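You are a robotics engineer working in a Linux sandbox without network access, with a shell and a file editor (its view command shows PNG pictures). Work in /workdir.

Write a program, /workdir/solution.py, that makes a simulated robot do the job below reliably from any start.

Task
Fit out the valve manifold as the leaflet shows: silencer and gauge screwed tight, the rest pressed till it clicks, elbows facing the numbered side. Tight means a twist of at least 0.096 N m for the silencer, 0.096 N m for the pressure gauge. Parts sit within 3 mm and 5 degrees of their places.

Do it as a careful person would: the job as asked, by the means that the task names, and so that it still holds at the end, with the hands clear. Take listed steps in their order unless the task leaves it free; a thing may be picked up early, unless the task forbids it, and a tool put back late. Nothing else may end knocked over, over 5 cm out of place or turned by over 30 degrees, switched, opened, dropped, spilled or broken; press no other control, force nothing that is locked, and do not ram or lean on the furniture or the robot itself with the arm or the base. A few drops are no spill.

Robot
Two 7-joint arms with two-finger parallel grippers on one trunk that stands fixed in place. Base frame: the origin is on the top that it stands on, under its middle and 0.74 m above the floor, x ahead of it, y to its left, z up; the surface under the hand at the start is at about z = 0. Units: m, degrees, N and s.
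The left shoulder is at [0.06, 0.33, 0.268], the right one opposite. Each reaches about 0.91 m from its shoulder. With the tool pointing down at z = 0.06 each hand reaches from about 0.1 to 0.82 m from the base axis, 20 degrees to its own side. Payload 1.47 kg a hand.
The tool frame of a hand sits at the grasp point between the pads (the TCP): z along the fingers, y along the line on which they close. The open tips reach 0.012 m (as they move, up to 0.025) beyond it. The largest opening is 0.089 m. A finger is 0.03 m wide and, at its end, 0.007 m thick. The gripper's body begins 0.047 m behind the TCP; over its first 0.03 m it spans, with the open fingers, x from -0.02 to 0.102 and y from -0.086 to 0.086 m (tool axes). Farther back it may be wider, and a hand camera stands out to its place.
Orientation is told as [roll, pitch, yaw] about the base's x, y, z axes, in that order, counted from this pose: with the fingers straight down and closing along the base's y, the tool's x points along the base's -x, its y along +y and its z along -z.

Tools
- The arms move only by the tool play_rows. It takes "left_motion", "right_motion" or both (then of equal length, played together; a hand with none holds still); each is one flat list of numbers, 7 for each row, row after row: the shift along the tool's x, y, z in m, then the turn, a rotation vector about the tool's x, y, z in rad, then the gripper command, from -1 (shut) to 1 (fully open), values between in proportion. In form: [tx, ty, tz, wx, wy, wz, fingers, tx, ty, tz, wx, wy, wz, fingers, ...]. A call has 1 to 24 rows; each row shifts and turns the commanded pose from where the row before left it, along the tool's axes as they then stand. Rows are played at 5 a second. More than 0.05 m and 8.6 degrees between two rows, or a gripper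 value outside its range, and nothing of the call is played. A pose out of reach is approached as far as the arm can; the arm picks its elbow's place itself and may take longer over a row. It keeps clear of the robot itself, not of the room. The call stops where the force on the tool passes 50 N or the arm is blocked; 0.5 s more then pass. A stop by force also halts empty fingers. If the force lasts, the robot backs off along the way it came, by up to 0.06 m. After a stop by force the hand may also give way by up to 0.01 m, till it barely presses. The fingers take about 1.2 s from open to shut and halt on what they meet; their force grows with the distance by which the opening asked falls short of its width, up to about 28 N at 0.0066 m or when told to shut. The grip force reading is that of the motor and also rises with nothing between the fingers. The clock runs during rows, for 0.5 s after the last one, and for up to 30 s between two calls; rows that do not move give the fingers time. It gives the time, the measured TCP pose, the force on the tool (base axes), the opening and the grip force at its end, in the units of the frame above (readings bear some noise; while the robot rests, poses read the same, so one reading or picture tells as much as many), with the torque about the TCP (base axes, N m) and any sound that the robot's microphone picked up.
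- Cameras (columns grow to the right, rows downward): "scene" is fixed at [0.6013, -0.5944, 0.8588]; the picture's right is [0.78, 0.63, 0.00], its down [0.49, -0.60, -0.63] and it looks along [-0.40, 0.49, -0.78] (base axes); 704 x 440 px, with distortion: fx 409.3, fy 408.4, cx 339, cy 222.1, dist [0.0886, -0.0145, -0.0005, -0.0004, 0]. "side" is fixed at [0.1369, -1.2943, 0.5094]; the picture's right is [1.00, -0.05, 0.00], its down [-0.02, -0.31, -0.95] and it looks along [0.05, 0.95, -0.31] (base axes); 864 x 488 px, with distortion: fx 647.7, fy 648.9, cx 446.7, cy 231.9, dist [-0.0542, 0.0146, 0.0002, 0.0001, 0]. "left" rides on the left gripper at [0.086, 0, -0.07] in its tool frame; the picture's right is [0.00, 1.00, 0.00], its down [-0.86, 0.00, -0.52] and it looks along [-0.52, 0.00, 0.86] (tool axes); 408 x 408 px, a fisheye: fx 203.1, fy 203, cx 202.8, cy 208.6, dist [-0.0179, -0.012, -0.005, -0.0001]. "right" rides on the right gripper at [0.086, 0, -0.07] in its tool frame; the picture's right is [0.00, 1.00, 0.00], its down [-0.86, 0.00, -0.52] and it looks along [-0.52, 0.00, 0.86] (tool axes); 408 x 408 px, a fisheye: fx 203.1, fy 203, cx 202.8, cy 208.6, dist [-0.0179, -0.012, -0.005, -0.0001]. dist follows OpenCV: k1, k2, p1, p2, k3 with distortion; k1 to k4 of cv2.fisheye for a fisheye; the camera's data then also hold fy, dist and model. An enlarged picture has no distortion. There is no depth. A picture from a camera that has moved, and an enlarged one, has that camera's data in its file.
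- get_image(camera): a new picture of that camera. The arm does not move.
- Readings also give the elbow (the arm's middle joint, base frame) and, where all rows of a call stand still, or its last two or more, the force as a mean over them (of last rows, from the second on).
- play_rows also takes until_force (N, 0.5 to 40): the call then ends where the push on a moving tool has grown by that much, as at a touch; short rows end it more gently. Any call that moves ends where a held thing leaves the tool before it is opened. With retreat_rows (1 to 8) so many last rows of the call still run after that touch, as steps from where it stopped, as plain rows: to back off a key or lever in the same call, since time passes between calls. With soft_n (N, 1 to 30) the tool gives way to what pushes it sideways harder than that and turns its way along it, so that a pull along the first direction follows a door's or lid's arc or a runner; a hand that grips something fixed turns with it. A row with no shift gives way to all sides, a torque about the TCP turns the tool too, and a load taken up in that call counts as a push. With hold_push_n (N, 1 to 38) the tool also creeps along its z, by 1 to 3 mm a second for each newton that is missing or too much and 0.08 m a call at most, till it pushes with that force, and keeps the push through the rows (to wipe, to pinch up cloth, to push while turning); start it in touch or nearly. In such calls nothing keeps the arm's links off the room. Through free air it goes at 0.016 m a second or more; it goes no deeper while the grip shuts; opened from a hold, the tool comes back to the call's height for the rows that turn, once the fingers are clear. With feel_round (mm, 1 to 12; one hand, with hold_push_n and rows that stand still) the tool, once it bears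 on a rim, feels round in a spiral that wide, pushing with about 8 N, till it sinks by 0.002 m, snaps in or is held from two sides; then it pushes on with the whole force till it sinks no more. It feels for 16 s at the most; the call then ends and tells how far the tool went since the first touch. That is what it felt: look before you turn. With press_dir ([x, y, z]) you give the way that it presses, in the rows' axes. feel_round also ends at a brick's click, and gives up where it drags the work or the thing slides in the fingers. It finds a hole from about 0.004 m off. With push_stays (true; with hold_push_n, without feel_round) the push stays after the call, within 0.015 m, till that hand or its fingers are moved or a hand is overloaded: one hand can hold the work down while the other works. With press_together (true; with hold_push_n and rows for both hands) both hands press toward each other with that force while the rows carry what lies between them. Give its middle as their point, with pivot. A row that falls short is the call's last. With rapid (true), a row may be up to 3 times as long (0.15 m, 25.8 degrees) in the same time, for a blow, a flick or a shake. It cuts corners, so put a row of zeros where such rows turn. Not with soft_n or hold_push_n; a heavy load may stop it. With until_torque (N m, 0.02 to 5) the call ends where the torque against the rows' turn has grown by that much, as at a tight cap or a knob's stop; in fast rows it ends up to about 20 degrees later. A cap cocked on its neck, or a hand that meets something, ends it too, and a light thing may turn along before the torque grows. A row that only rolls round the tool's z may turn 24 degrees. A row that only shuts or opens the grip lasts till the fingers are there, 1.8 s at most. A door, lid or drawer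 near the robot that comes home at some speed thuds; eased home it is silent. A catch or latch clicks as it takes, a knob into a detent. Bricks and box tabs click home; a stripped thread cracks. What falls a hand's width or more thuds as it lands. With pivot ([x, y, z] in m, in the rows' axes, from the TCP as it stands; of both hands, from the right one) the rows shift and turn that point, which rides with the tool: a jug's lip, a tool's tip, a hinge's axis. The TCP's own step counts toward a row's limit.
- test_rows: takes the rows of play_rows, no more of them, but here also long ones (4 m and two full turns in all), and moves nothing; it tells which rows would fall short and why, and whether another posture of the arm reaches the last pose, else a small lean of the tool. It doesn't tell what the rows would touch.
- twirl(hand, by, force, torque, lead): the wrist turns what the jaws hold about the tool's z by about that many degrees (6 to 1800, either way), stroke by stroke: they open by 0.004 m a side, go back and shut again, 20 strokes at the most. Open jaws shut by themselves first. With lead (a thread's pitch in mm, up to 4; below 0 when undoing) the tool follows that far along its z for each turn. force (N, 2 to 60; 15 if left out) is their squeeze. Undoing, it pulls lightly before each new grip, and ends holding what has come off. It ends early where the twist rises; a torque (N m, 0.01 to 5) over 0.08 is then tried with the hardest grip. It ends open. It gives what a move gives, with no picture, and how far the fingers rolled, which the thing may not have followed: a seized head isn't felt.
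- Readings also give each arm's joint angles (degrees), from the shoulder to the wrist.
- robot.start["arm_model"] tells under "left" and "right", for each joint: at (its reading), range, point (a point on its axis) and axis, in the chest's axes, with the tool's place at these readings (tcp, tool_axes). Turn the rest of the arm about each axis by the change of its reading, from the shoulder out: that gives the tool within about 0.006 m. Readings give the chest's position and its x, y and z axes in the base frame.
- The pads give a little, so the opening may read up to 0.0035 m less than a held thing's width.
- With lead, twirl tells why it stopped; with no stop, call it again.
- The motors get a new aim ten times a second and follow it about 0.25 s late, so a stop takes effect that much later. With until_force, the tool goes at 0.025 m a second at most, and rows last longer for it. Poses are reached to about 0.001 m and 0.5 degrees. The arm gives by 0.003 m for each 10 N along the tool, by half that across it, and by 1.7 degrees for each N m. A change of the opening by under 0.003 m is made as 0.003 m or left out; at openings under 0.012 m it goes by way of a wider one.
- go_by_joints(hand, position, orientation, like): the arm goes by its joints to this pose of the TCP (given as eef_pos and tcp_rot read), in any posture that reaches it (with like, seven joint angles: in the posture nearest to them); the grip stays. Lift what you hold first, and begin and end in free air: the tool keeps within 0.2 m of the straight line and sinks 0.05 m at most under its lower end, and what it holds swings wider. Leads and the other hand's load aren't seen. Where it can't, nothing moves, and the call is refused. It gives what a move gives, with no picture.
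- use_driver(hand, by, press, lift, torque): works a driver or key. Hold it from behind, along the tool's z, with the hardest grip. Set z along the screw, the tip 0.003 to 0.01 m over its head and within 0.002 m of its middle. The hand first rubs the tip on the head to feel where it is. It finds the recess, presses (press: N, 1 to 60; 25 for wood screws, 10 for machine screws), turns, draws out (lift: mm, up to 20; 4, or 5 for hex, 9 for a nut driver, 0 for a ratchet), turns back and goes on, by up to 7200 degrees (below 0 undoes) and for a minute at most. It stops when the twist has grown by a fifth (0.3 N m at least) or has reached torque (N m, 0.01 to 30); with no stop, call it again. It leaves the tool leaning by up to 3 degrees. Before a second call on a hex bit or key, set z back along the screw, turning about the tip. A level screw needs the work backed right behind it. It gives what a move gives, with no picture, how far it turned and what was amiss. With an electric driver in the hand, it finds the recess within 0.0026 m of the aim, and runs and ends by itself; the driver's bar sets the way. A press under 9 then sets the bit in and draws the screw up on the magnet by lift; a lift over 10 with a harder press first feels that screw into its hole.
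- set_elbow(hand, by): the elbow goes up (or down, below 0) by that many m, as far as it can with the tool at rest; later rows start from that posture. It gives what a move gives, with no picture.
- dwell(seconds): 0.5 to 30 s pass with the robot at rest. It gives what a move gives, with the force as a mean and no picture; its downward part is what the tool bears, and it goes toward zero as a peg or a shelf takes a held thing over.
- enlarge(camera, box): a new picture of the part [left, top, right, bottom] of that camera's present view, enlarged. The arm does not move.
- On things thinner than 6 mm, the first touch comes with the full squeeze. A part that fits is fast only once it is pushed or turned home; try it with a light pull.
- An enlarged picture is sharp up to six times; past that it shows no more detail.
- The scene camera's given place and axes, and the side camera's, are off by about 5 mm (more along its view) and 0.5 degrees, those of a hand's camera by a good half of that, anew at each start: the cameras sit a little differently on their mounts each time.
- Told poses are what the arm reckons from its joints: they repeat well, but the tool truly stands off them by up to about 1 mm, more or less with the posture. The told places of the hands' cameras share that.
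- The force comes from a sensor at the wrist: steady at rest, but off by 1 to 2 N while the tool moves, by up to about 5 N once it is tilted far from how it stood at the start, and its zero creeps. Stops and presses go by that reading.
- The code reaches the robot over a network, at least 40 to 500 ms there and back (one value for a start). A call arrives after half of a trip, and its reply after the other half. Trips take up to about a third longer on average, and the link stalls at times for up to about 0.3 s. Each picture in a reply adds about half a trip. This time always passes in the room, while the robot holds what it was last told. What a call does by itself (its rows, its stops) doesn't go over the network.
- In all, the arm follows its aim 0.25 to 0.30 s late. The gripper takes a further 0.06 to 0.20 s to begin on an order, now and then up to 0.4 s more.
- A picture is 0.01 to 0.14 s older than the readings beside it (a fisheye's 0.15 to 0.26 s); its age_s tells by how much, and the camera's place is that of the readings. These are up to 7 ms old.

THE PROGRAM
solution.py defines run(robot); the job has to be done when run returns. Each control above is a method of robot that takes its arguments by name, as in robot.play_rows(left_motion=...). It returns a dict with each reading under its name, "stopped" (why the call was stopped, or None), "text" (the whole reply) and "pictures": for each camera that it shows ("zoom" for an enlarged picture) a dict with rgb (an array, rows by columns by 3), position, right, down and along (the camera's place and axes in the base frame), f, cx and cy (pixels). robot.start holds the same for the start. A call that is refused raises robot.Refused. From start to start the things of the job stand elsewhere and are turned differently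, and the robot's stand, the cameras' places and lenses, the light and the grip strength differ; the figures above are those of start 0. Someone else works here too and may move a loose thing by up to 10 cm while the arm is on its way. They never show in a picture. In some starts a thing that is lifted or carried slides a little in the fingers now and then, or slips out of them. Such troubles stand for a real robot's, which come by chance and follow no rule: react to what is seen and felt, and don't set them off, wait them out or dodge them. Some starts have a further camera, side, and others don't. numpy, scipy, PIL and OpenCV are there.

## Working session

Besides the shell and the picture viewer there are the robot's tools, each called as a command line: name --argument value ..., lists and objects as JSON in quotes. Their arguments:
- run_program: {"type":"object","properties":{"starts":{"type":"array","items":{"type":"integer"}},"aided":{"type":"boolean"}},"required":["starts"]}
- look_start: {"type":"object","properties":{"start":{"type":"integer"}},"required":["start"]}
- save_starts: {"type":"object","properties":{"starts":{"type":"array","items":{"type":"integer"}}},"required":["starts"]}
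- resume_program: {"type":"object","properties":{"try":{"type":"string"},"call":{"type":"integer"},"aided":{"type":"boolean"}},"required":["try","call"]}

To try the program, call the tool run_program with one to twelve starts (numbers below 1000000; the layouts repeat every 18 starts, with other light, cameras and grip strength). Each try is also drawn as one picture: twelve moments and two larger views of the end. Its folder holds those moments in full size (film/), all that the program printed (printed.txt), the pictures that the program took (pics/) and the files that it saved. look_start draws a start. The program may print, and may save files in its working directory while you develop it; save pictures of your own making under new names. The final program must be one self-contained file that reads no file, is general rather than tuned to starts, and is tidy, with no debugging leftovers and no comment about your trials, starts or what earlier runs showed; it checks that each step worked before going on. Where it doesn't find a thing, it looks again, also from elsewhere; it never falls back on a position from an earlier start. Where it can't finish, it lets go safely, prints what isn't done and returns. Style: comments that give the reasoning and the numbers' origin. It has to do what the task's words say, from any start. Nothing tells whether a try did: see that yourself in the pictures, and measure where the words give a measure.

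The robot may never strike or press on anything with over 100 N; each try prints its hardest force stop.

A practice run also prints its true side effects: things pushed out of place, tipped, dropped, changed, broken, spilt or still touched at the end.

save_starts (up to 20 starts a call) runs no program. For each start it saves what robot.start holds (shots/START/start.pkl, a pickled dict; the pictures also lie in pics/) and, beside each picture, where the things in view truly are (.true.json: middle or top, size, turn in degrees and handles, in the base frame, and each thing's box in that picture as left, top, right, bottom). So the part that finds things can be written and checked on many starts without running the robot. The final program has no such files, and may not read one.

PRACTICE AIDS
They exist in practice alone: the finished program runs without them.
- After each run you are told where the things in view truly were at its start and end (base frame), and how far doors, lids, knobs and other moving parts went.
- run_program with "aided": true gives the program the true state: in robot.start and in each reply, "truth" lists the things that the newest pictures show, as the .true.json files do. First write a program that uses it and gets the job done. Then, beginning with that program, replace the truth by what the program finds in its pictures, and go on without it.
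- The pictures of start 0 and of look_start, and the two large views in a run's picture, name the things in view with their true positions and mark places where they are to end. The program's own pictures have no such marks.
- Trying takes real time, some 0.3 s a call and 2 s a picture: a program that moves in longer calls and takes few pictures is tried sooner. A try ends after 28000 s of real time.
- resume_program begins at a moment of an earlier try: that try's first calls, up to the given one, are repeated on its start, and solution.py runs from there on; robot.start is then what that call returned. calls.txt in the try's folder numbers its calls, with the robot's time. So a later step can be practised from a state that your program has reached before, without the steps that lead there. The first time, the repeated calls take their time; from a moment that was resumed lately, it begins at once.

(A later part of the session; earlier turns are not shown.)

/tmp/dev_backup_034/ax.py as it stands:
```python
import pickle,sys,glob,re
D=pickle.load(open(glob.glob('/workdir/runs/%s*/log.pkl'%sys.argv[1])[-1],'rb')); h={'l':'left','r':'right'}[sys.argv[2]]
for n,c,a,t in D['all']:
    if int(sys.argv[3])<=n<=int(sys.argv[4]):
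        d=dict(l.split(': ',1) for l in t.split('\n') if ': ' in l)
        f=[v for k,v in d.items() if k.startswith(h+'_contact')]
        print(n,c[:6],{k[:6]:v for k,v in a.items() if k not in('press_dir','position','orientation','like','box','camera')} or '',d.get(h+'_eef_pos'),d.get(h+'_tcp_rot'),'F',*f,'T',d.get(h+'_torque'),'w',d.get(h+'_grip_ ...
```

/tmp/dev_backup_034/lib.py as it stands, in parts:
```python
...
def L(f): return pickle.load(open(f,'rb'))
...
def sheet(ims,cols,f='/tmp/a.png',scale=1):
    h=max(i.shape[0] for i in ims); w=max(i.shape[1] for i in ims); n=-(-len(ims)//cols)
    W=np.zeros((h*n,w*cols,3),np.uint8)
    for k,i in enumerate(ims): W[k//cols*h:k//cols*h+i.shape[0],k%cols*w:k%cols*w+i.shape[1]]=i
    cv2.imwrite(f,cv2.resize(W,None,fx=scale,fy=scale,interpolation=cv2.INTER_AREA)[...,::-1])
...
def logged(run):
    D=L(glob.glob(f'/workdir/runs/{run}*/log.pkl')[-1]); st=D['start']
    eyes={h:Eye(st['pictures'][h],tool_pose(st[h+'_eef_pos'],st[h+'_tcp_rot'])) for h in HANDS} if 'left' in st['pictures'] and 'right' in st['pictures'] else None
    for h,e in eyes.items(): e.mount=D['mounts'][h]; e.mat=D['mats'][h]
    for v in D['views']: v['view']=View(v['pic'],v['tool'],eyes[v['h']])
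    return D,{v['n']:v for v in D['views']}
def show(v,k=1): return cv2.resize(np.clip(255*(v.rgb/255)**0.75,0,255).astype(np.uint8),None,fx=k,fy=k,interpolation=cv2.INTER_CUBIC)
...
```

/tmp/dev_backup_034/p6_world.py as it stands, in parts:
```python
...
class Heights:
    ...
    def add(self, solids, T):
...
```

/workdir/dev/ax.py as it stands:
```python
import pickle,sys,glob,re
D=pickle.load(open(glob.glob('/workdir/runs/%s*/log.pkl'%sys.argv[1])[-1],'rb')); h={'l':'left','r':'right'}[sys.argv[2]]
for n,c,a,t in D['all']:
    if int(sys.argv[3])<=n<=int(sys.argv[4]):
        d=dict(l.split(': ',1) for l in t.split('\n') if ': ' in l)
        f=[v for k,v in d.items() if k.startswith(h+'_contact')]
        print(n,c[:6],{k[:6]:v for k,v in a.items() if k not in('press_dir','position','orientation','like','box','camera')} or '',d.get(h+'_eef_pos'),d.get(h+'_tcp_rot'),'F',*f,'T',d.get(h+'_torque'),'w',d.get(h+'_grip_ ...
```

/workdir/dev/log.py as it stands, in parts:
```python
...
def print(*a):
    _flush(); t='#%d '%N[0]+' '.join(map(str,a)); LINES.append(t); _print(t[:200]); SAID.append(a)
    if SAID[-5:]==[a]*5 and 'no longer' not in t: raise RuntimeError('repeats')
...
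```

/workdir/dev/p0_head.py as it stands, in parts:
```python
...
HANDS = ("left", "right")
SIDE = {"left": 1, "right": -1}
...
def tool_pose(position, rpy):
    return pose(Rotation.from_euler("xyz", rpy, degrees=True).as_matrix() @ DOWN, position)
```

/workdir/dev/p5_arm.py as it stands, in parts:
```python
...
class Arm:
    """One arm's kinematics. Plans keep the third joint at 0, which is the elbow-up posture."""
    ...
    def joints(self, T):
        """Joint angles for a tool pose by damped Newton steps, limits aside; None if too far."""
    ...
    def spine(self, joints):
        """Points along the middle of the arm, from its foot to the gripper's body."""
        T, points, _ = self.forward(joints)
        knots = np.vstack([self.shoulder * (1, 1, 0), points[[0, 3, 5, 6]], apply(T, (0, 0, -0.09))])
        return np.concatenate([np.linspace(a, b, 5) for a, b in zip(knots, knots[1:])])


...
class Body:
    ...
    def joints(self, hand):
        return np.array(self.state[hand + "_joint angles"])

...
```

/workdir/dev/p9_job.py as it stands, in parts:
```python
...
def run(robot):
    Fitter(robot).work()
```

```bash
cd /workdir/dev; cat > t_body.py <<'E'
exec(open('/workdir/dev/lib.py').read())
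import re
rows=[]
for f in sorted(glob.glob('/workdir/runs/0[34]*/log.pkl')):
    D=L(f); arms={h:Arm(D['start'],h) for h in HANDS}; name=f.split('/')[-2]
    for n,c,a,t in D.get('all',[]):
        if c!='play_rows': continue
        d=dict(l.split(': ',1) for l in t.split('\n') if ': ' in l)
        for h in HANDS:
            if h+'_eef_pos' not in d: continue
            p=np.array(eval(d[h+'_eef_pos']))
            if p[1]*SIDE[h]>-0.15 or p[2]>0.2: continue
            T=tool_pose(p,eval(d[h+'_tcp_rot'])); q=np.array(eval(d[h+'_joint angles'])); q0=arms[h].joints(T)
            if q0 is None: continue
            met="robot's body" in t
            rows.append((name,n,h,p,q,q0,met,arms[h].spine(q),arms[h].spine(q0),T))
pickle.dump(rows,open('/tmp/body.pkl','wb')); print(len(rows))
E
python3 t_body.py; python3 - <<'E'
import pickle,numpy as np
from scipy.spatial.distance import cdist
rows=pickle.load(open('/tmp/body.pkl','rb')); trunk=np.linspace((-0.02, 0, 0.3), (-0.02, 0, 0.6), 7)
out=[]
for name,n,h,p,q,q0,met,s,s0,T in rows:
    d=cdist(s,trunk).min(); d0=cdist(s0,trunk).min(); out.append((d0,d,name[:3]+name[9:],n,h[0],p.round(2),q[:4].round(),met))
out.sort(key=lambda o:o[0]); seen=set()
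for o in out:
    k=(o[2],o[3]//15,o[7])
    if k in seen: continue
    seen.add(k)
    if o[0]<0.165 or o[7]: print('%.3f %.3f'%o[:2],*o[2:])
E
```

```text
5309
0.129 0.190 0351012 46 r [0.14 0.18 0.04] [ 40.  34.  45. 114.] False
0.129 0.189 0351012 44 r [0.14 0.18 0.04] [ 40.  34.  45. 114.] False
0.129 0.198 03394 41 r [0.14 0.18 0.04] [ 33.  38.  52. 115.] False
0.129 0.200 03494 40 r [0.14 0.18 0.04] [ 33.  39.  53. 115.] False
0.130 0.198 03395 305 r [0.13 0.18 0.02] [ 35.  33.  42. 127.] False
0.130 0.168 0351013 50 r [0.13 0.19 0.02] [ 52.  28.  28. 128.] False
0.131 0.202 0441032 709 l [ 0.11 -0.21  0.03] [ 38.  38.  43. 117.] False
0.131 0.061 0351014 241 l [ 0.12 -0.21  0.03] [-55. -41. 130. 113.] False
0.131 0.205 03396 427 l [ 0.12 -0.21  0.03] [ 37.  39.  45. 116.] False
0.131 0.062 0351014 239 l [ 0.12 -0.21  0.03] [-55. -41. 130. 113.] False
0.132 0.056 03297 455 l [ 0.15 -0.23  0.09] [-53. -44. 124. 101.] False
0.132 0.061 0441022 435 l [ 0.14 -0.18  0.1 ] [-46. -33. 121. 114.] False
0.132 0.198 03497 961 l [ 0.15 -0.23  0.09] [ 41.  39.  48. 102.] False
0.132 0.198 03297 214 r [0.11 0.21 0.03] [ 42.  38.  40. 115.] False
0.132 0.166 03394 47 r [0.14 0.18 0.1 ] [ 49.  22.  34. 115.] False
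0.132 0.164 03494 46 r [0.14 0.18 0.1 ] [ 49.  22.  34. 116.] False
0.133 0.052 0351015 592 l [ 0.15 -0.23  0.05] [-57. -44. 130. 102.] False
0.133 0.157 03497 208 r [0.12 0.21 0.03] [ 66.  30.  16. 115.] False
0.134 0.186 0351015 265 r [0.12 0.21 0.03] [ 50.  34.  31. 116.] False
0.134 0.222 0441022 282 l [ 0.14 -0.16  0.03] [ 20.  51.  66. 118.] False
0.134 0.200 0351019 189 r [0.15 0.19 0.06] [ 35.  36.  50. 114.] False
0.135 0.182 0441037 253 r [0.15 0.19 0.06] [ 47.  29.  35. 115.] False
0.135 0.185 0441037 255 r [0.15 0.19 0.03] [ 49.  32.  33. 115.] False
0.135 0.162 0351012 29 r [0.15 0.19 0.1 ] [ 56.  22.  26. 114.] False
0.136 0.181 033103 430 l [ 0.15 -0.2   0.05] [ 50.  31.  32. 112.] False
0.136 0.200 0351019 174 r [0.15 0.21 0.05] [ 42.  37.  42. 108.] False
0.137 0.169 0441022 285 l [ 0.14 -0.16  0.1 ] [ 36.  22.  46. 120.] False
0.137 0.090 0441037 358 l [ 0.11 -0.17  0.03] [-67. -32. 145. 116.] False
0.137 0.178 0441020 700 l [ 0.14 -0.15  0.03] [ 45.  28.  35. 123.] False
0.137 0.181 0441037 239 r [0.15 0.21 0.05] [ 52.  32.  30. 109.] False
0.137 0.167 034100 983 r [0.15 0.21 0.06] [ 60.  29.  22. 110.] False
0.139 0.243 0351019 336 l [ 0.11 -0.17  0.03] [ 18.  56.  67. 116.] False
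0.139 0.181 033103 69 r [0.16 0.2  0.04] [ 52.  31.  29. 112.] False
0.139 0.166 0441021 36 r [0.16 0.2  0.04] [ 62.  29.  19. 112.] False
0.140 0.164 03494 1039 l [ 0.16 -0.2   0.05] [ 62.  28.  18. 112.] False
0.140 0.171 034100 974 r [0.16 0.2  0.05] [ 59.  29.  22. 111.] False
0.140 0.078 0351019 483 l [ 0.13 -0.23  0.03] [-66. -39. 141. 107.] False
0.141 0.164 0351018 325 l [ 0.16 -0.2   0.1 ] [ 60.  24.  21. 110.] False
0.141 0.166 0351013 60 r [0.24 0.3  0.16] [67. 39. 18. 75.] False
0.141 0.186 0351010 395 l [ 0.16 -0.2   0.1 ] [ 45.  28.  38. 110.] False
0.141 0.186 03494 1051 l [ 0.16 -0.22  0.09] [ 49.  32.  35. 105.] False
0.141 0.218 0351016 224 l [ 0.16 -0.2   0.1 ] [ 27.  39.  61. 108.] False
0.141 0.212 03292 583 l [ 0.16 -0.2   0.1 ] [ 30.  36.  56. 109.] False
0.141 0.076 033103 387 l [ 0.16 -0.22  0.05] [-64. -38. 138. 106.] False
0.141 0.173 0441036 357 l [ 0.16 -0.2   0.1 ] [ 54.  25.  28. 110.] False
0.141 0.216 03298 232 l [ 0.16 -0.2   0.1 ] [ 28.  38.  59. 108.] False
0.142 0.166 033100 380 l [ 0.16 -0.2   0.1 ] [ 59.  24.  22. 110.] False
0.142 0.157 034100 498 l [ 0.16 -0.2   0.1 ] [ 66.  23.  14. 110.] False
0.142 0.208 0351012 408 l [ 0.16 -0.2   0.1 ] [ 33.  34.  53. 108.] False
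0.142 0.172 0351012 86 r [0.15 0.17 0.1 ] [ 44.  21.  38. 118.] False
0.142 0.234 0441021 389 l [ 0.16 -0.22  0.05] [ 30.  50.  60. 103.] False
0.142 0.176 0351015 225 r [0.16 0.19 0.15] [ 43.  20.  40. 110.] False
0.142 0.212 03394 319 l [ 0.16 -0.2   0.1 ] [ 31.  36.  56. 108.] False
0.142 0.082 033103 392 l [ 0.16 -0.22  0.09] [-62. -34. 135. 106.] False
0.142 0.220 034107 629 r [0.15 0.15 0.03] [ 23.  43.  59. 120.] False
0.142 0.176 03297 174 r [0.16 0.19 0.15] [ 43.  20.  40. 110.] False
0.142 0.106 03297 465 l [ 0.16 -0.2   0.05] [-76. -31. 153. 110.] False
0.143 0.220 034107 630 r [0.15 0.15 0.03] [ 23.  43.  59. 120.] False
0.143 0.228 0441025 407 r [0.15 0.15 0.03] [ 18.  50.  66. 119.] False
0.143 0.218 03292 590 l [ 0.17 -0.22  0.09] [ 35.  41.  54. 103.] False
0.143 0.232 0441021 392 l [ 0.16 -0.22  0.09] [ 28.  47.  64. 103.] False
0.143 0.208 0351012 402 l [ 0.16 -0.19  0.05] [ 29.  30.  47. 126.] False
0.143 0.181 03297 208 r [0.16 0.19 0.15] [ 40.  21.  44. 110.] False
0.144 0.189 0441021 230 r [0.2  0.3  0.09] [58. 39. 26. 94.] False
0.144 0.224 0441025 404 r [0.15 0.15 0.05] [ 16.  48.  70. 119.] False
0.144 0.109 0351015 602 l [ 0.17 -0.2   0.09] [-74. -27. 151. 110.] False
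0.144 0.226 0351016 232 l [ 0.17 -0.22  0.09] [ 32.  44.  57. 102.] False
0.144 0.224 0351011 218 r [0.16 0.16 0.04] [ 20.  44.  63. 118.] False
0.144 0.239 03497 975 l [ 0.17 -0.2   0.09] [ 22.  52.  71. 106.] False
0.145 0.068 0441020 589 r [0.19 0.22 0.13] [-53. -40. 121. 101.] False
0.145 0.178 03493 239 r [0.16 0.16 0.05] [ 47.  24.  32. 123.] False
0.145 0.218 03393 166 r [0.16 0.16 0.02] [ 28.  40.  53. 118.] False
0.145 0.207 03394 314 l [ 0.16 -0.19  0.09] [ 22.  29.  57. 125.] False
0.145 0.200 0441025 332 l [ 0.17 -0.19  0.11] [ 34.  29.  50. 112.] False
0.145 0.186 03493 240 r [0.16 0.16 0.02] [ 48.  28.  31. 122.] False
0.145 0.246 03297 180 r [0.12 0.21 0.04] [ 26.  55.  63. 106.] False
0.145 0.205 03393 159 r [0.16 0.16 0.02] [ 35.  34.  44. 120.] False
0.146 0.207 034102 482 l [ 0.17 -0.18  0.05] [ 36.  34.  46. 114.] False
0.146 0.180 034107 710 l [ 0.17 -0.19  0.11] [ 48.  23.  33. 112.] False
0.146 0.181 0441032 703 l [ 0.16 -0.18  0.15] [ 34.  20.  49. 113.] False
0.146 0.195 0441029 163 r [0.16 0.16 0.03] [ 43.  30.  36. 120.] False
0.146 0.192 0351012 91 r [0.16 0.16 0.02] [ 47.  30.  31. 120.] False
0.147 0.063 0441022 433 l [ 0.14 -0.18  0.03] [-48. -42. 121. 121.] False
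0.147 0.172 0351010 389 l [ 0.17 -0.2   0.09] [ 58.  25.  22. 110.] False
0.147 0.201 034104 400 r [0.19 0.32 0.08] [57. 52. 34. 72.] False
0.147 0.181 0351009 269 l [ 0.21 -0.36  0.02] [67. 67. 24. 50.] False
0.147 0.232 0441037 81 l [ 0.15 -0.28  0.03] [42. 48. 43. 99.] False
0.147 0.074 034104 703 l [ 0.13 -0.2   0.03] [-62. -41. 135. 109.] False
0.147 0.190 0351018 314 l [ 0.14 -0.24  0.05] [ 52.  33.  28. 109.] False
0.148 0.213 0441022 229 r [0.19 0.32 0.08] [53. 54. 41. 72.] False
0.148 0.203 0441036 344 l [ 0.14 -0.24  0.05] [ 46.  36.  35. 109.] False
0.148 0.206 0351008 141 r [0.17 0.19 0.04] [ 42.  34.  39. 111.] False
0.148 0.193 0441037 48 l [ 0.2  -0.33  0.17] [59. 50. 37. 59.] False
0.148 0.167 0441029 166 r [0.16 0.16 0.1 ] [ 53.  18.  26. 120.] False
0.148 0.240 033103 160 r [0.2  0.28 0.09] [32. 52. 62. 97.] False
0.148 0.107 0351019 461 l [ 0.19 -0.34  0.09] [-86. -54. 154.  64.] False
0.149 0.193 034102 478 l [ 0.16 -0.16  0.1 ] [ 29.  26.  52. 119.] False
0.149 0.185 0441027 234 l [ 0.21 -0.36  0.02] [66. 68. 27. 49.] False
0.149 0.247 0351013 123 r [0.21 0.29 0.07] [32. 56. 62. 95.] True
0.149 0.098 033100 301 l [ 0.14 -0.24  0.03] [-80. -41. 153.  97.] False
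0.149 0.247 0351013 122 r [0.21 0.29 0.07] [32. 57. 62. 94.] False
0.149 0.176 0351018 330 l [ 0.17 -0.18  0.03] [ 60.  29.  18. 116.] False
0.149 0.248 0351013 119 r [0.21 0.29 0.07] [32. 57. 62. 94.] True
0.149 0.191 034100 405 l [ 0.14 -0.24  0.03] [59. 40. 22. 99.] False
0.149 0.210 0351013 474 l [ 0.17 -0.17  0.05] [ 31.  33.  49. 118.] False
0.149 0.198 034107 726 l [ 0.2  -0.31  0.09] [58. 49. 30. 74.] False
0.149 0.185 032123 392 l [ 0.2  -0.42  0.03] [66. 70. 25. 49.] False
0.150 0.251 0351013 116 r [0.21 0.29 0.05] [34. 59. 60. 93.] False
0.150 0.180 0351009 270 l [ 0.21 -0.36  0.08] [67. 62. 25. 48.] False
0.150 0.181 033103 29 r [0.2  0.31 0.1 ] [65. 46. 19. 75.] False
0.150 0.187 0441036 360 l [ 0.17 -0.18  0.05] [ 51.  28.  28. 115.] False
0.150 0.184 0351011 209 r [0.16 0.16 0.1 ] [ 34.  21.  46. 120.] False
0.150 0.208 033100 370 l [ 0.14 -0.24  0.03] [ 50.  42.  33. 101.] False
0.150 0.218 0351010 309 r [0.19 0.26 0.02] [50. 46. 34. 94.] False
0.150 0.208 03395 656 l [ 0.17 -0.17  0.05] [ 33.  32.  47. 118.] False
0.150 0.202 0441037 42 l [ 0.2  -0.34  0.05] [60. 61. 35. 60.] False
0.150 0.120 0351019 466 l [ 0.2  -0.34  0.03] [-92. -57. 164.  65.] False
0.150 0.253 0441036 310 l [ 0.14 -0.24  0.04] [32. 56. 57. 97.] False
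0.151 0.112 0441037 813 l [ 0.2  -0.34  0.11] [-87. -54. 154.  61.] False
0.151 0.195 034100 491 l [ 0.14 -0.24  0.03] [ 56.  39.  24. 102.] False
0.151 0.218 03292 265 r [0.19 0.26 0.02] [50. 46. 34. 94.] False
0.151 0.210 0441021 140 r [0.2  0.31 0.1 ] [54. 50. 37. 74.] False
0.151 0.190 032123 389 l [ 0.2  -0.41  0.05] [65. 66. 26. 52.] False
0.151 0.065 0441020 582 r [0.2  0.23 0.08] [-57. -42. 126. 103.] False
0.152 0.186 032123 355 l [ 0.2  -0.41  0.03] [67. 69. 23. 50.] False
0.152 0.169 032123 427 l [ 0.2  -0.31  0.1 ] [70. 44. 11. 74.] False
0.152 0.182 033103 30 r [0.2  0.31 0.1 ] [64. 45. 20. 75.] False
0.152 0.199 0351011 230 r [0.17 0.15 0.02] [ 43.  30.  34. 122.] False
0.152 0.239 0351018 284 l [ 0.14 -0.24  0.04] [38. 50. 48. 98.] False
0.152 0.172 034104 407 r [0.22 0.36 0.08] [70. 66. 22. 40.] False
0.152 0.175 0351008 514 l [ 0.2  -0.32  0.11] [68. 48. 16. 67.] False
0.152 0.171 032123 435 l [ 0.2  -0.31  0.07] [70. 46. 11. 78.] False
0.152 0.232 0351019 533 l [ 0.14 -0.25  0.04] [43. 48. 43. 95.] False
0.152 0.227 0441025 667 r [0.2  0.27 0.12] [42. 44. 48. 86.] False
0.152 0.184 0441022 241 r [0.22 0.36 0.08] [65. 66. 32. 42.] False
0.153 0.176 0441021 177 r [0.2  0.31 0.1 ] [67. 45. 15. 75.] False
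0.153 0.176 0351008 508 l [ 0.21 -0.32  0.11] [68. 49. 16. 67.] False
0.153 0.133 033100 299 l [ 0.14 -0.24  0.05] [-93. -36. 169.  97.] False
0.153 0.211 0441021 151 r [0.21 0.29 0.12] [52. 44. 35. 80.] False
0.153 0.225 0351008 271 l [ 0.18 -0.19  0.11] [ 24.  36.  61. 110.] False
0.153 0.243 034107 558 r [0.2  0.27 0.1 ] [38. 51. 56. 85.] False
0.154 0.168 033106 614 l [ 0.21 -0.35  0.11] [72. 56. 10. 53.] False
0.154 0.053 0441020 352 r [0.2  0.27 0.1 ] [-64. -51. 123.  85.] False
0.154 0.219 034102 450 r [0.2  0.27 0.1 ] [48. 42. 39. 87.] False
0.154 0.059 0441025 274 r [0.2  0.27 0.1 ] [-65. -50. 126.  86.] False
0.154 0.240 0351010 315 r [0.2  0.26 0.03] [43. 52. 45. 90.] False
0.154 0.194 034100 403 l [ 0.14 -0.24  0.05] [58. 37. 22. 99.] False
0.154 0.170 033106 616 l [ 0.21 -0.35  0.07] [72. 57. 10. 57.] False
0.154 0.171 0441024 530 l [ 0.21 -0.35  0.11] [72. 56. 12. 54.] False
0.154 0.219 034102 449 r [0.2  0.27 0.1 ] [47. 42. 39. 88.] False
0.154 0.213 0441021 147 r [0.21 0.29 0.11] [52. 44. 35. 81.] True
0.154 0.188 032123 481 l [ 0.2  -0.26  0.12] [60. 34. 22. 90.] False
0.154 0.063 0441025 286 r [0.2  0.27 0.13] [-64. -49. 123.  84.] False
0.154 0.192 032123 474 l [ 0.2  -0.26  0.08] [60. 38. 22. 91.] False
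0.154 0.059 0441020 364 r [0.2  0.27 0.13] [-63. -50. 122.  84.] False
0.154 0.212 033103 35 r [0.21 0.29 0.08] [53. 47. 34. 82.] True
0.155 0.240 03292 271 r [0.2  0.26 0.02] [43. 52. 44. 90.] False
0.155 0.175 0441022 268 l [ 0.17 -0.15  0.1 ] [ 47.  16.  31. 122.] False
0.156 0.212 03298 223 l [ 0.17 -0.36  0.03] [59. 65. 34. 59.] False
0.157 0.212 0351019 563 l [ 0.18 -0.17  0.11] [ 26.  28.  55. 114.] False
0.158 0.221 0351019 457 l [ 0.21 -0.29  0.1 ] [50. 48. 39. 79.] True
0.158 0.216 0351019 524 l [ 0.18 -0.17  0.11] [ 24.  30.  57. 114.] False
0.158 0.070 034104 568 l [ 0.16 -0.29  0.03] [-70. -59. 129.  81.] False
0.158 0.197 032123 387 l [ 0.21 -0.37  0.1 ] [64. 57. 25. 57.] True
0.159 0.220 0441037 34 l [ 0.21 -0.29  0.08] [51. 48. 37. 79.] True
0.159 0.210 0351019 421 l [ 0.21 -0.28  0.15] [51. 39. 34. 82.] False
0.159 0.194 03394 29 r [0.19 0.17 0.1 ] [ 42.  21.  36. 116.] False
0.159 0.059 0441037 743 l [ 0.22 -0.28  0.13] [-64. -54. 118.  80.] False
0.159 0.133 0351015 276 r [0.2  0.24 0.1 ] [ 90.  31. -17.  98.] False
0.160 0.256 0351019 570 l [ 0.1  -0.21  0.04] [ 28.  55.  57. 104.] False
0.160 0.193 03494 29 r [0.19 0.17 0.11] [ 43.  20.  35. 116.] False
0.160 0.165 03497 216 r [0.2  0.24 0.1 ] [73. 30.  3. 98.] False
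0.161 0.243 0351018 285 l [ 0.16 -0.24  0.1 ] [35. 45. 52. 96.] False
0.161 0.217 03494 454 l [ 0.19 -0.37  0.03] [58. 63. 31. 62.] False
0.162 0.193 0351013 153 r [0.22 0.3  0.1 ] [62. 44. 20. 77.] False
0.162 0.194 0441037 501 l [ 0.2  -0.21  0.13] [ 50.  26.  30. 103.] False
0.162 0.060 0441037 853 l [ 0.2  -0.21  0.13] [-50. -47. 110. 101.] False
0.162 0.195 032123 336 l [ 0.2  -0.22  0.13] [ 49.  26.  30. 104.] False
0.162 0.071 0441020 732 r [0.2  0.18 0.13] [-45. -41. 109. 110.] False
0.162 0.235 03298 431 l [ 0.23 -0.32  0.03] [51. 63. 43. 68.] False
0.163 0.248 034107 613 r [0.2  0.23 0.09] [30. 46. 58. 99.] False
0.163 0.234 034102 511 r [0.2  0.23 0.07] [ 37.  41.  46. 101.] False
0.163 0.244 0441025 325 r [0.2  0.22 0.13] [28. 42. 61. 98.] False
0.163 0.197 0441027 266 l [ 0.22 -0.32  0.1 ] [62. 50. 22. 68.] False
0.163 0.212 0441020 859 l [ 0.24 -0.35  0.15] [ 58.  94. 136.  44.] False
0.163 0.198 0441020 391 l [ 0.24 -0.35  0.15] [ 64.  98. 153.  45.] False
0.163 0.198 0441037 491 l [ 0.2  -0.21  0.1 ] [ 49.  28.  30. 106.] False
0.163 0.124 0441020 748 l [ 0.24 -0.35  0.15] [ 91.  61. -40.  45.] False
0.163 0.139 0441020 604 l [ 0.24 -0.35  0.15] [ 86.  60. -26.  43.] False
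0.163 0.196 0441020 823 l [ 0.24 -0.35  0.15] [63. 60. 31. 44.] False
0.163 0.231 0351016 384 l [ 0.22 -0.3   0.1 ] [48. 52. 42. 74.] False
0.164 0.233 0351016 390 l [ 0.23 -0.32  0.03] [52. 62. 41. 68.] False
0.164 0.090 0441037 752 l [ 0.23 -0.3   0.12] [-75. -52. 132.  74.] False
0.164 0.211 0441020 601 l [ 0.24 -0.35  0.09] [59. 64. 38. 50.] True
0.164 0.197 0441020 427 l [ 0.24 -0.35  0.15] [63. 60. 32. 45.] False
0.164 0.203 0441020 510 l [ 0.24 -0.35  0.14] [60. 61. 38. 44.] False
0.164 0.146 0441020 788 l [ 0.24 -0.35  0.15] [ 82.  57. -16.  45.] False
0.164 0.080 0441025 389 r [0.2  0.18 0.13] [-48. -38. 113. 109.] False
0.164 0.204 0441020 819 l [ 0.24 -0.35  0.09] [61. 62. 31. 51.] True
0.164 0.232 0441020 387 l [ 0.24 -0.35  0.09] [ 54.  99. 128.  49.] True
0.164 0.201 032123 327 l [ 0.2  -0.22  0.09] [ 51.  32.  29. 103.] False
0.164 0.234 0441020 855 l [ 0.24 -0.35  0.09] [ 53.  99. 126.  50.] True
0.164 0.205 0441020 889 l [ 0.24 -0.35  0.09] [61. 61. 30. 52.] False
0.164 0.234 0441020 854 l [ 0.24 -0.35  0.09] [ 53.  99. 126.  50.] False
0.164 0.232 0441020 386 l [ 0.24 -0.35  0.09] [ 54.  99. 128.  49.] False
0.164 0.204 0441020 476 l [ 0.24 -0.35  0.15] [60. 61. 38. 45.] False
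0.164 0.210 0351019 373 l [ 0.2  -0.21  0.1 ] [ 42.  30.  38. 105.] False
0.164 0.207 0441020 647 l [ 0.24 -0.35  0.15] [59. 63. 45. 43.] False
0.164 0.232 034102 508 r [0.2  0.23 0.09] [ 36.  40.  48. 100.] False
0.164 0.214 0441020 506 l [ 0.24 -0.35  0.09] [58. 63. 38. 51.] True
0.164 0.150 0441020 784 l [ 0.24 -0.35  0.09] [ 80.  58. -10.  52.] True
0.164 0.214 0441020 505 l [ 0.24 -0.35  0.09] [58. 63. 38. 51.] False
0.164 0.220 0441020 642 l [ 0.24 -0.35  0.09] [56. 66. 45. 50.] False
0.164 0.215 0441020 744 l [ 0.24 -0.35  0.09] [58. 63. 38. 52.] True
0.164 0.220 0441020 644 l [ 0.24 -0.35  0.09] [56. 66. 45. 50.] True
0.164 0.220 0441020 645 l [ 0.24 -0.35  0.09] [56. 66. 45. 50.] True
0.164 0.206 0441020 891 l [ 0.24 -0.35  0.09] [61. 61. 30. 52.] True
0.164 0.206 0441020 424 l [ 0.24 -0.35  0.09] [61. 62. 31. 51.] True
0.164 0.214 0441020 472 l [ 0.24 -0.35  0.09] [58. 63. 38. 51.] True
0.164 0.196 03395 204 r [0.24 0.33 0.09] [65. 54. 19. 60.] True
0.165 0.196 03395 207 r [0.24 0.33 0.09] [65. 54. 19. 60.] False
0.165 0.222 03297 229 r [0.21 0.23 0.02] [ 50.  41.  29. 101.] False
0.165 0.208 0351019 383 l [ 0.2  -0.21  0.13] [ 41.  28.  39. 104.] False
0.165 0.208 034102 563 r [0.2  0.18 0.1 ] [ 38.  25.  39. 113.] False
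0.172 0.237 0351019 424 l [ 0.17 -0.31  0.06] [51. 58. 38. 69.] True
0.178 0.274 0441021 182 r [0.21 0.3  0.06] [38. 57. 50. 82.] True
```

```bash
cd /workdir/dev; python3 - <<'E'
import pickle,numpy as np
rows=pickle.load(open('/tmp/body.pkl','rb')); out=[]
for name,n,h,p,q,q0,met,s,s0,T in rows:
    c=T[:3,:3]@(0.086,0,-0.07)+T[:3,3]; col=np.array((0.06,-0.33 if h=='left' else 0.33))
    out.append((np.linalg.norm(c[:2]-col),c[2],np.linalg.norm(p[:2]-col),name[:3]+name[9:],n,h[0],met))
out.sort(key=lambda o:o[0]); seen=set()
for o in out:
    k=(o[3],round(o[0],2),round(o[1],2),o[6])
    if k in seen: continue
    seen.add(k)
    if o[0]<0.108 or o[6]: print('%.3f z %.3f tcp %.3f'%o[:3],*o[3:])
E
```

```text
0.081 z 0.128 tcp 0.115 0351019 533 l False
0.081 z 0.143 tcp 0.118 0351019 532 l False
0.083 z 0.178 tcp 0.124 0351019 530 l False
0.085 z 0.139 tcp 0.110 0351019 569 l False
0.086 z 0.130 tcp 0.115 0441036 310 l False
0.086 z 0.187 tcp 0.127 0351019 535 l False
0.087 z 0.142 tcp 0.118 0441036 309 l False
0.087 z 0.117 tcp 0.130 0351015 265 r False
0.088 z 0.128 tcp 0.118 0351018 283 l False
0.088 z 0.111 tcp 0.169 0351012 46 r False
0.089 z 0.143 tcp 0.121 0351018 282 l False
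0.089 z 0.151 tcp 0.169 0351012 49 r False
0.089 z 0.091 tcp 0.169 0351012 47 r False
0.090 z 0.148 tcp 0.170 03394 40 r False
0.090 z 0.113 tcp 0.170 03494 41 r False
0.090 z 0.148 tcp 0.170 03494 39 r False
0.090 z 0.187 tcp 0.126 0441036 312 l False
0.090 z 0.114 tcp 0.170 03394 42 r False
0.090 z 0.088 tcp 0.169 03394 43 r False
0.090 z 0.141 tcp 0.136 0351015 264 r False
0.090 z 0.174 tcp 0.125 0441036 307 l False
0.090 z 0.089 tcp 0.170 03494 42 r False
0.091 z 0.158 tcp 0.177 03395 204 r True
0.091 z 0.159 tcp 0.177 03395 207 r False
0.091 z 0.162 tcp 0.118 0351019 566 l False
0.091 z 0.177 tcp 0.127 0351018 281 l False
0.092 z 0.185 tcp 0.129 0351018 285 l False
0.092 z 0.216 tcp 0.178 0441020 859 l False
0.093 z 0.155 tcp 0.179 0441020 858 l False
0.093 z 0.156 tcp 0.178 0441020 599 l False
0.093 z 0.156 tcp 0.179 0441020 601 l True
0.094 z 0.155 tcp 0.179 0441020 387 l True
0.094 z 0.215 tcp 0.179 0441020 510 l False
0.094 z 0.149 tcp 0.152 0441021 181 r True
0.094 z 0.148 tcp 0.152 0441021 184 r False
0.095 z 0.112 tcp 0.158 0351013 50 r False
0.095 z 0.175 tcp 0.143 0351015 263 r False
0.096 z 0.175 tcp 0.143 0351015 267 r False
0.096 z 0.228 tcp 0.176 0351012 38 r False
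0.097 z 0.112 tcp 0.161 03395 304 r False
0.097 z 0.169 tcp 0.183 03395 201 r False
0.098 z 0.155 tcp 0.180 0351010 388 l False
0.098 z 0.095 tcp 0.180 0351010 387 l False
0.099 z 0.121 tcp 0.181 0351010 384 l False
0.100 z 0.176 tcp 0.159 0441021 180 r False
0.100 z 0.122 tcp 0.148 03494 1046 l False
0.101 z 0.097 tcp 0.148 03494 1049 l False
0.101 z 0.136 tcp 0.165 0351013 49 r False
0.101 z 0.156 tcp 0.149 03494 1051 l False
0.102 z 0.166 tcp 0.186 03292 564 l False
0.103 z 0.137 tcp 0.167 03395 303 r False
0.103 z 0.191 tcp 0.133 0351019 565 l False
0.104 z 0.156 tcp 0.151 03292 590 l False
0.104 z 0.095 tcp 0.151 03292 589 l False
0.105 z 0.156 tcp 0.150 03298 234 l False
0.105 z 0.122 tcp 0.150 03292 586 l False
0.105 z 0.114 tcp 0.165 03394 34 r False
0.105 z 0.112 tcp 0.166 0351012 34 r False
0.105 z 0.090 tcp 0.166 03494 37 r False
0.105 z 0.113 tcp 0.166 03494 33 r False
0.105 z 0.095 tcp 0.151 03292 588 l False
0.105 z 0.097 tcp 0.150 03298 237 l False
0.105 z 0.121 tcp 0.150 03298 235 l False
0.106 z 0.088 tcp 0.165 0351012 35 r False
0.106 z 0.148 tcp 0.165 0351012 37 r False
0.106 z 0.150 tcp 0.166 03494 38 r False
0.106 z 0.169 tcp 0.168 0351012 29 r False
0.106 z 0.157 tcp 0.151 03298 238 l False
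0.106 z 0.089 tcp 0.166 03394 37 r False
0.106 z 0.149 tcp 0.167 03394 39 r False
0.106 z 0.121 tcp 0.150 0351016 227 l False
0.106 z 0.156 tcp 0.151 03292 585 l False
0.106 z 0.205 tcp 0.166 0441021 185 r False
0.106 z 0.120 tcp 0.150 03394 324 l False
0.107 z 0.172 tcp 0.188 0441021 225 r False
0.107 z 0.155 tcp 0.150 03394 321 l False
0.107 z 0.097 tcp 0.151 03394 325 l False
0.107 z 0.122 tcp 0.152 03292 587 l False
0.107 z 0.122 tcp 0.151 0351010 398 l False
0.108 z 0.155 tcp 0.151 0351016 232 l False
0.137 z 0.113 tcp 0.154 0351013 120 r True
0.137 z 0.116 tcp 0.154 0351013 123 r True
0.170 z 0.178 tcp 0.159 032123 387 l True
0.183 z 0.155 tcp 0.158 0441037 34 l True
0.193 z 0.179 tcp 0.155 0441021 147 r True
0.193 z 0.150 tcp 0.155 033103 35 r True
0.195 z 0.151 tcp 0.159 033103 32 r True
0.197 z 0.151 tcp 0.160 0441021 142 r True
0.198 z 0.168 tcp 0.155 0351019 457 l True
0.212 z 0.096 tcp 0.107 0351019 424 l True
```

```bash
cd /workdir/runs; grep -n "bla" 044_start1032/trace.txt | sed -n 3,12p | sed 's/SURVEY[^#]*//' | cut -c1-600; echo; grep -n "bla" 044_start1035/trace.txt | sed 's/SURVEY[^#]*//' | cut -c1-600; echo; sed -n 1,4p 044_start1037/trace.txt | cut -c1-700;  grep -B1 -A1 "^#310" 044_start1036/trace.txt | cut -c1-600; grep -B1 -A1 "^#717" 044_start1037/trace.txt | cut -c1-900
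```

```text
7:#207 #211 look l blu 502.3,62.3,23.0 0.50 w20.1/20.0 held 0.83 -0.1,-0.1,-1.9 0d #219 seat -0.9,-1.8 8:6.6 10F:4.1 18:1.4 [#226 snap] 24:-1.9 ok l t=548
9:#276 look l bla None #280 look l bla 428.3,302.5,8.9 0.54 w20.1/20.0 held 0.46 -11.4,0.2,-10.6 26d
10:#289 blanking plate at station 4: the blanking plate sits askew in the fingers
11:#325 #335 look l bla None #341 look r bla 459.0,-60.5,9.9 0.47 w71.8/72.0 pass 0.50 -0.1,1.8,-4.4 2d held 0.39 -4.5,-0.2,-2.3 3d #369 seat -0.9,-1.0 8:3.1 18:2.7 24:1.8 30:1.5 sight 0.1,-0.3,-0.6 -0.4d
12:#384 blanking plate at station 4: the blanking plate has not stayed in its place
13:#409 #411 look r bla 324.3,-120.3,42.0 0.48 w71.8/72.0 pass 0.26 0.0,-11.7,-0.9 11d held 0.36 -1.9,-0.1,-9.8 1d #433 seat -0.4,0.9 8:6.4 10F:6.5 held 0.48 0.5,-0.0,-0.0 0d #440 seat -0.4,0.5 8:6.2 10F:6.2 held 0.47 -0.4,-0.0,0.1 0d #447 seat -0.4,0.5 8:6.5 10F:6.3
14:#455 blanking plate at station 4: the blanking plate does not go into its place
15:#488 #499 look l bla None #504 look r bla 174.8,-119.2,8.9 0.72 w20.1/20.0 held 0.77 -0.6,0.0,-2.4 1d #513 seat -0.7,0.6 8:0.5 [#516 snap] 18:-0.4 ok r t=1225

1:#26 #29 look r elb 314.1,-180.1,7.0 0.64 w42.2/42.0 ASIDE #45 look l blu 458.8,398.8,9.6 0.64 w72.1/72.0 pass 0.92 -0.3,-1.2,-0.6 1d held 0.90 -1.0,0.0,-0.5 0d #71 seat -0.9,0.4 8:6.1 10F:1.6 [#77 snap] 18:-0.2 ok r t=218
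5:#210 look l bla 320.2,458.0,9.9 0.49 w72.1/72.0 pass 0.35 -0.1,-0.4,0.7 2d held 0.40 -10.9,0.0,-8.0 2d #236 seat -0.3,-0.9 8:1.9 18:0.9 24:0.8 30:-1.2 sight 0.4,0.3,0.5 0.6d
6:#251 blanking plate at station 4: the blanking plate has not stayed in its place
7:#275 #279 look r bla 335.7,-19.4,42.0 0.72 w75.5/74.2 ASIDE #295 look l bla 438.5,60.0,9.9 0.39 w72.4/72.0 pass 1.00 -1.1,0.2,-0.2 0d held 0.79 -2.2,-0.0,0.1 0d #321 seat -0.5,0.5 8:5.6 [#326 snap] 18:-1.1 ok r t=920

#26 SURVEY gre0.7 red0.8 blu0.8 blu0.8 elb0.6 bla0.5 gau0.6 gau0.2 sil0.8 sto0.7 elb0.6 elb0.6 elb0.6 #31 look l sil 151.5,-277.5,9.7 0.77 #33 look l gau 198.7,-336.0,19.7 0.78 [#34 row 8 (row 8: the arm would meet the robot's body; short by 0.021 m and 0.0 degrees)] [#38 row 5 (row 5: the arm would meet the other arm; short by 0.007 m and 0.0 degrees)]
#43 blue valve at station 1: the fingers met something on their way to the gauge
[#46 row 2 (row 2: the arm would meet the other arm; short by 0.034 m and 0.0 degrees)] [#47 row 1 (row 1: the arm would meet the other arm; short by 0.032 m and 0.0 degrees)] [#48 row 1 (row 1: the arm would meet the other arm; short by 0.036 m and 0.0 degrees)] #71 SURVEY gre0.7 blu0.8 red0.9 blu0.8 bla0.6 gau0.6 gau0.2 sil0.7 sto0.7 elb0.5 elb0.6 elb0.7 elb0.5 #77 look l sil 153.2,-277.4,9.7 0.73 w44.8/45.3 ASIDE #91 look l blu 388.0,128.1,9.6 0.76 w72.0/72.0 pass 0.80 -0.7,-1.2,-1.0 1d held 0.80 -0.7,0.1,-1.0 1d #118 seat -0.6,0.1 8:4.8 18:2.6 [#122 snap] 24:-1.2 ok r t=397
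#127 look r red 383.2,-134.4,9.6 0.79 w72.0/72.0 pass 0.81 -1.0,-0.5,-1.3 2d held 0.93 -1.7,0.0,-0.9 0d #151 seat -0.7,-0.0 8:6.1 10F:3.1 [#157 snap] 18:-0.2 ok l t=496
#302 look l elb None #305 look l elb 127.3,-242.8,7.1 0.52
#310 elbow in port 1: the fingers met something on their way to the elbow
#336 SURVEY sto0.5 elb0.2 elb0.1 sil0.8 sto0.7 elb0.5 elb0.3 gau0.1 elb0.2 elb0.2 elb0.5 gau0.5 elb0.5 elb0.5 #342 look l elb 127.6,-244.1,7.0 0.54 w46.4/47.9 ASIDE #358 look l elb 161.9,-203.8,7.1 0.51 w7.9/8.0 pass 0.67 0.2,-0.5,-0.4 0d held 0.65 -0.2,-0.2,-0.7 0d #383 seat -0.8,-2.4 8:10.0 10F:1.1 18:0.7 [#390 snap] 24:-0.7 sight 0.1,-0.1,0.1 -0.6d ok r t=1096
#550 look r sil 378.3,-239.2,9.7 0.69 w19.6/18.5 pass 0.82 -0.3,0.4,0.1 2d held 0.89 -0.2,-0.2,-0.6 1d #579 seat -0.7,-0.6 8:8.4 10F:3.5 3:3.5 [#590 the grip shut on nothing 260.0] [#603 ] [#604 the jaws are shut, and hold nothing 0.0] [#620 ] [#621 the jaws are shut, and hold nothing 0.0] [#635 ] [#636 the jaws are shut, and hold nothing 0.0] [#650 ] [#651 the jaws are shut, and hold nothing 0.0] [#665 ] [#666 the jaws are shut, and hold nothing 0.0] [#680 ] [#681 the jaws are shut, and hold nothing 0.0] [#695 ] [#696 the jaws are shut, and hold nothing 0.0] [#711 ] [#712 the jaws are shut, and hold nothing 0.0]
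#717 silencer in the right-hand hole: go_by_joints was refused: it found no way there; nothing moved
#739 SURVEY gau0.6 sil0.8 #745 look l sil 217.3,-277.8,41.6 0.81 w19.6/18.5 pass 0.84 -0.6,1.1,1.6 3d held 0.79 -0.3,-0.1,-0.3 1d #775 seat -0.2,0.1 8:5.7 3:5.7 [#784 ] [#785 120.0] [#786 ] [#787 120.0] [#788 ] [#789 120.0] [#790 ] [#791 120.0] [#792 ] [#793 120.0] [#794 ] [#795 120.0] [#796 ] [#797 120.0] [#798 ] [#799 120.0] [#800 ] [#801 the twist at the wrist rose to the torque asked for 77.0] ok r t=2566
```

```bash
cd /workdir/dev; python3 - <<'E'
exec(open('/workdir/dev/lib.py').read())
ims=[]
for run,lo,hi in(('044_start1035',205,250),('044_start1032',268,285),('044_start1032',336,384)):
    D,V=logged(run)
    for n,v in V.items():
        if lo<=n<=hi and v['who']!='survey':
            im=show(v['view']); cv2.putText(im,run[-4:]+' %d %s'%(n,v['who']),(5,20),0,0.7,(255,255,0),2); ims.append(im)
sheet(ims,5,scale=0.75)
E
python3 ax.py 044_start1037 r 579 592 | cut -c1-300
```

```text
579 enlarg  None None F T None w None   
580 play_r  [0.335, -0.7349, 0.2996] [0.1, 0.0, -90.0] F [-0.6, -0.1, -0.6] T [0.03, -0.1, 0.0] w 0.0888   
581 play_r  [0.335, -0.7349, 0.2996] [0.1, 0.0, -90.0] F [-0.5, 0.0, -0.6] T [0.03, -0.09, 0.0] w 0.0888   
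582 play_r  [0.335, -0.7349, 0.2996] [0.1, 0.0, -90.0] F [-0.5, -0.1, -0.6] T [0.05, -0.09, 0.0] w 0.0888   
583 play_r {'hold_p': 8} [0.335, -0.7349, 0.2997] [0.1, 0.0, -90.0] F [-0.5, 0.0, -0.6] T [0.03, -0.09, 0.0] w 0.0888   
584 play_r {'hold_p': 10, 'feel_r': 4} [0.335, -0.7349, 0.2996] [0.1, 0.0, -90.0] F [-0.4, -0.1, -0.7] T [0.03, -0.07, 0.0] w 0.0888  ['stopped in row 12 (left hand): it sank and bears again, or is held from two sides; the com'] 
585 play_r {'hold_p': 3, 'soft_n': 3} [0.335, -0.7349, 0.2996] [0.1, 0.0, -90.0] F [-0.5, 0.0, -0.5] T [0.02, -0.08, 0.0] w 0.0888   
586 play_r  [0.335, -0.7349, 0.2996] [0.1, 0.0, -90.0] F [-0.5, 0.0, -0.8] T [0.02, -0.1, 0.0] w 0.0888   
587 play_r  [0.335, -0.7349, 0.2996] [0.1, 0.0, -90.0] F [-0.5, 0.1, -0.7] T [0.01, -0.08, 0.0] w 0.0888   
588 play_r  [0.335, -0.7349, 0.2996] [0.1, 0.0, -90.0] F [-0.5, 0.0, -0.7] T [0.02, -0.09, 0.0] w 0.0888   
589 play_r  [0.335, -0.7349, 0.2996] [0.1, 0.0, -90.0] F [-0.6, 0.1, -0.6] T [0.0, -0.1, 0.0] w 0.0888   
590 twirl {'hand': 'left', 'by': 1260, 'force': 25, 'torque': 0.15, 'lead': 1.3} [0.335, -0.7349, 0.2996] [0.1, 0.0, -90.0] F [-0.5, 0.0, -0.8] T [0.02, -0.09, 0.0] w 0.0888  ['stopped: the grip shut on nothing'] 
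591 play_r  [0.335, -0.7349, 0.2996] [0.1, 0.0, -90.0] F [-0.6, -0.1, -0.7] T [0.03, -0.1, 0.0] w 0.0888   
592 play_r  [0.335, -0.7349, 0.2996] [0.1, 0.0, -90.0] F [-0.5, 0.0, -0.7] T [0.02, -0.1, 0.0] w 0.0888   
```

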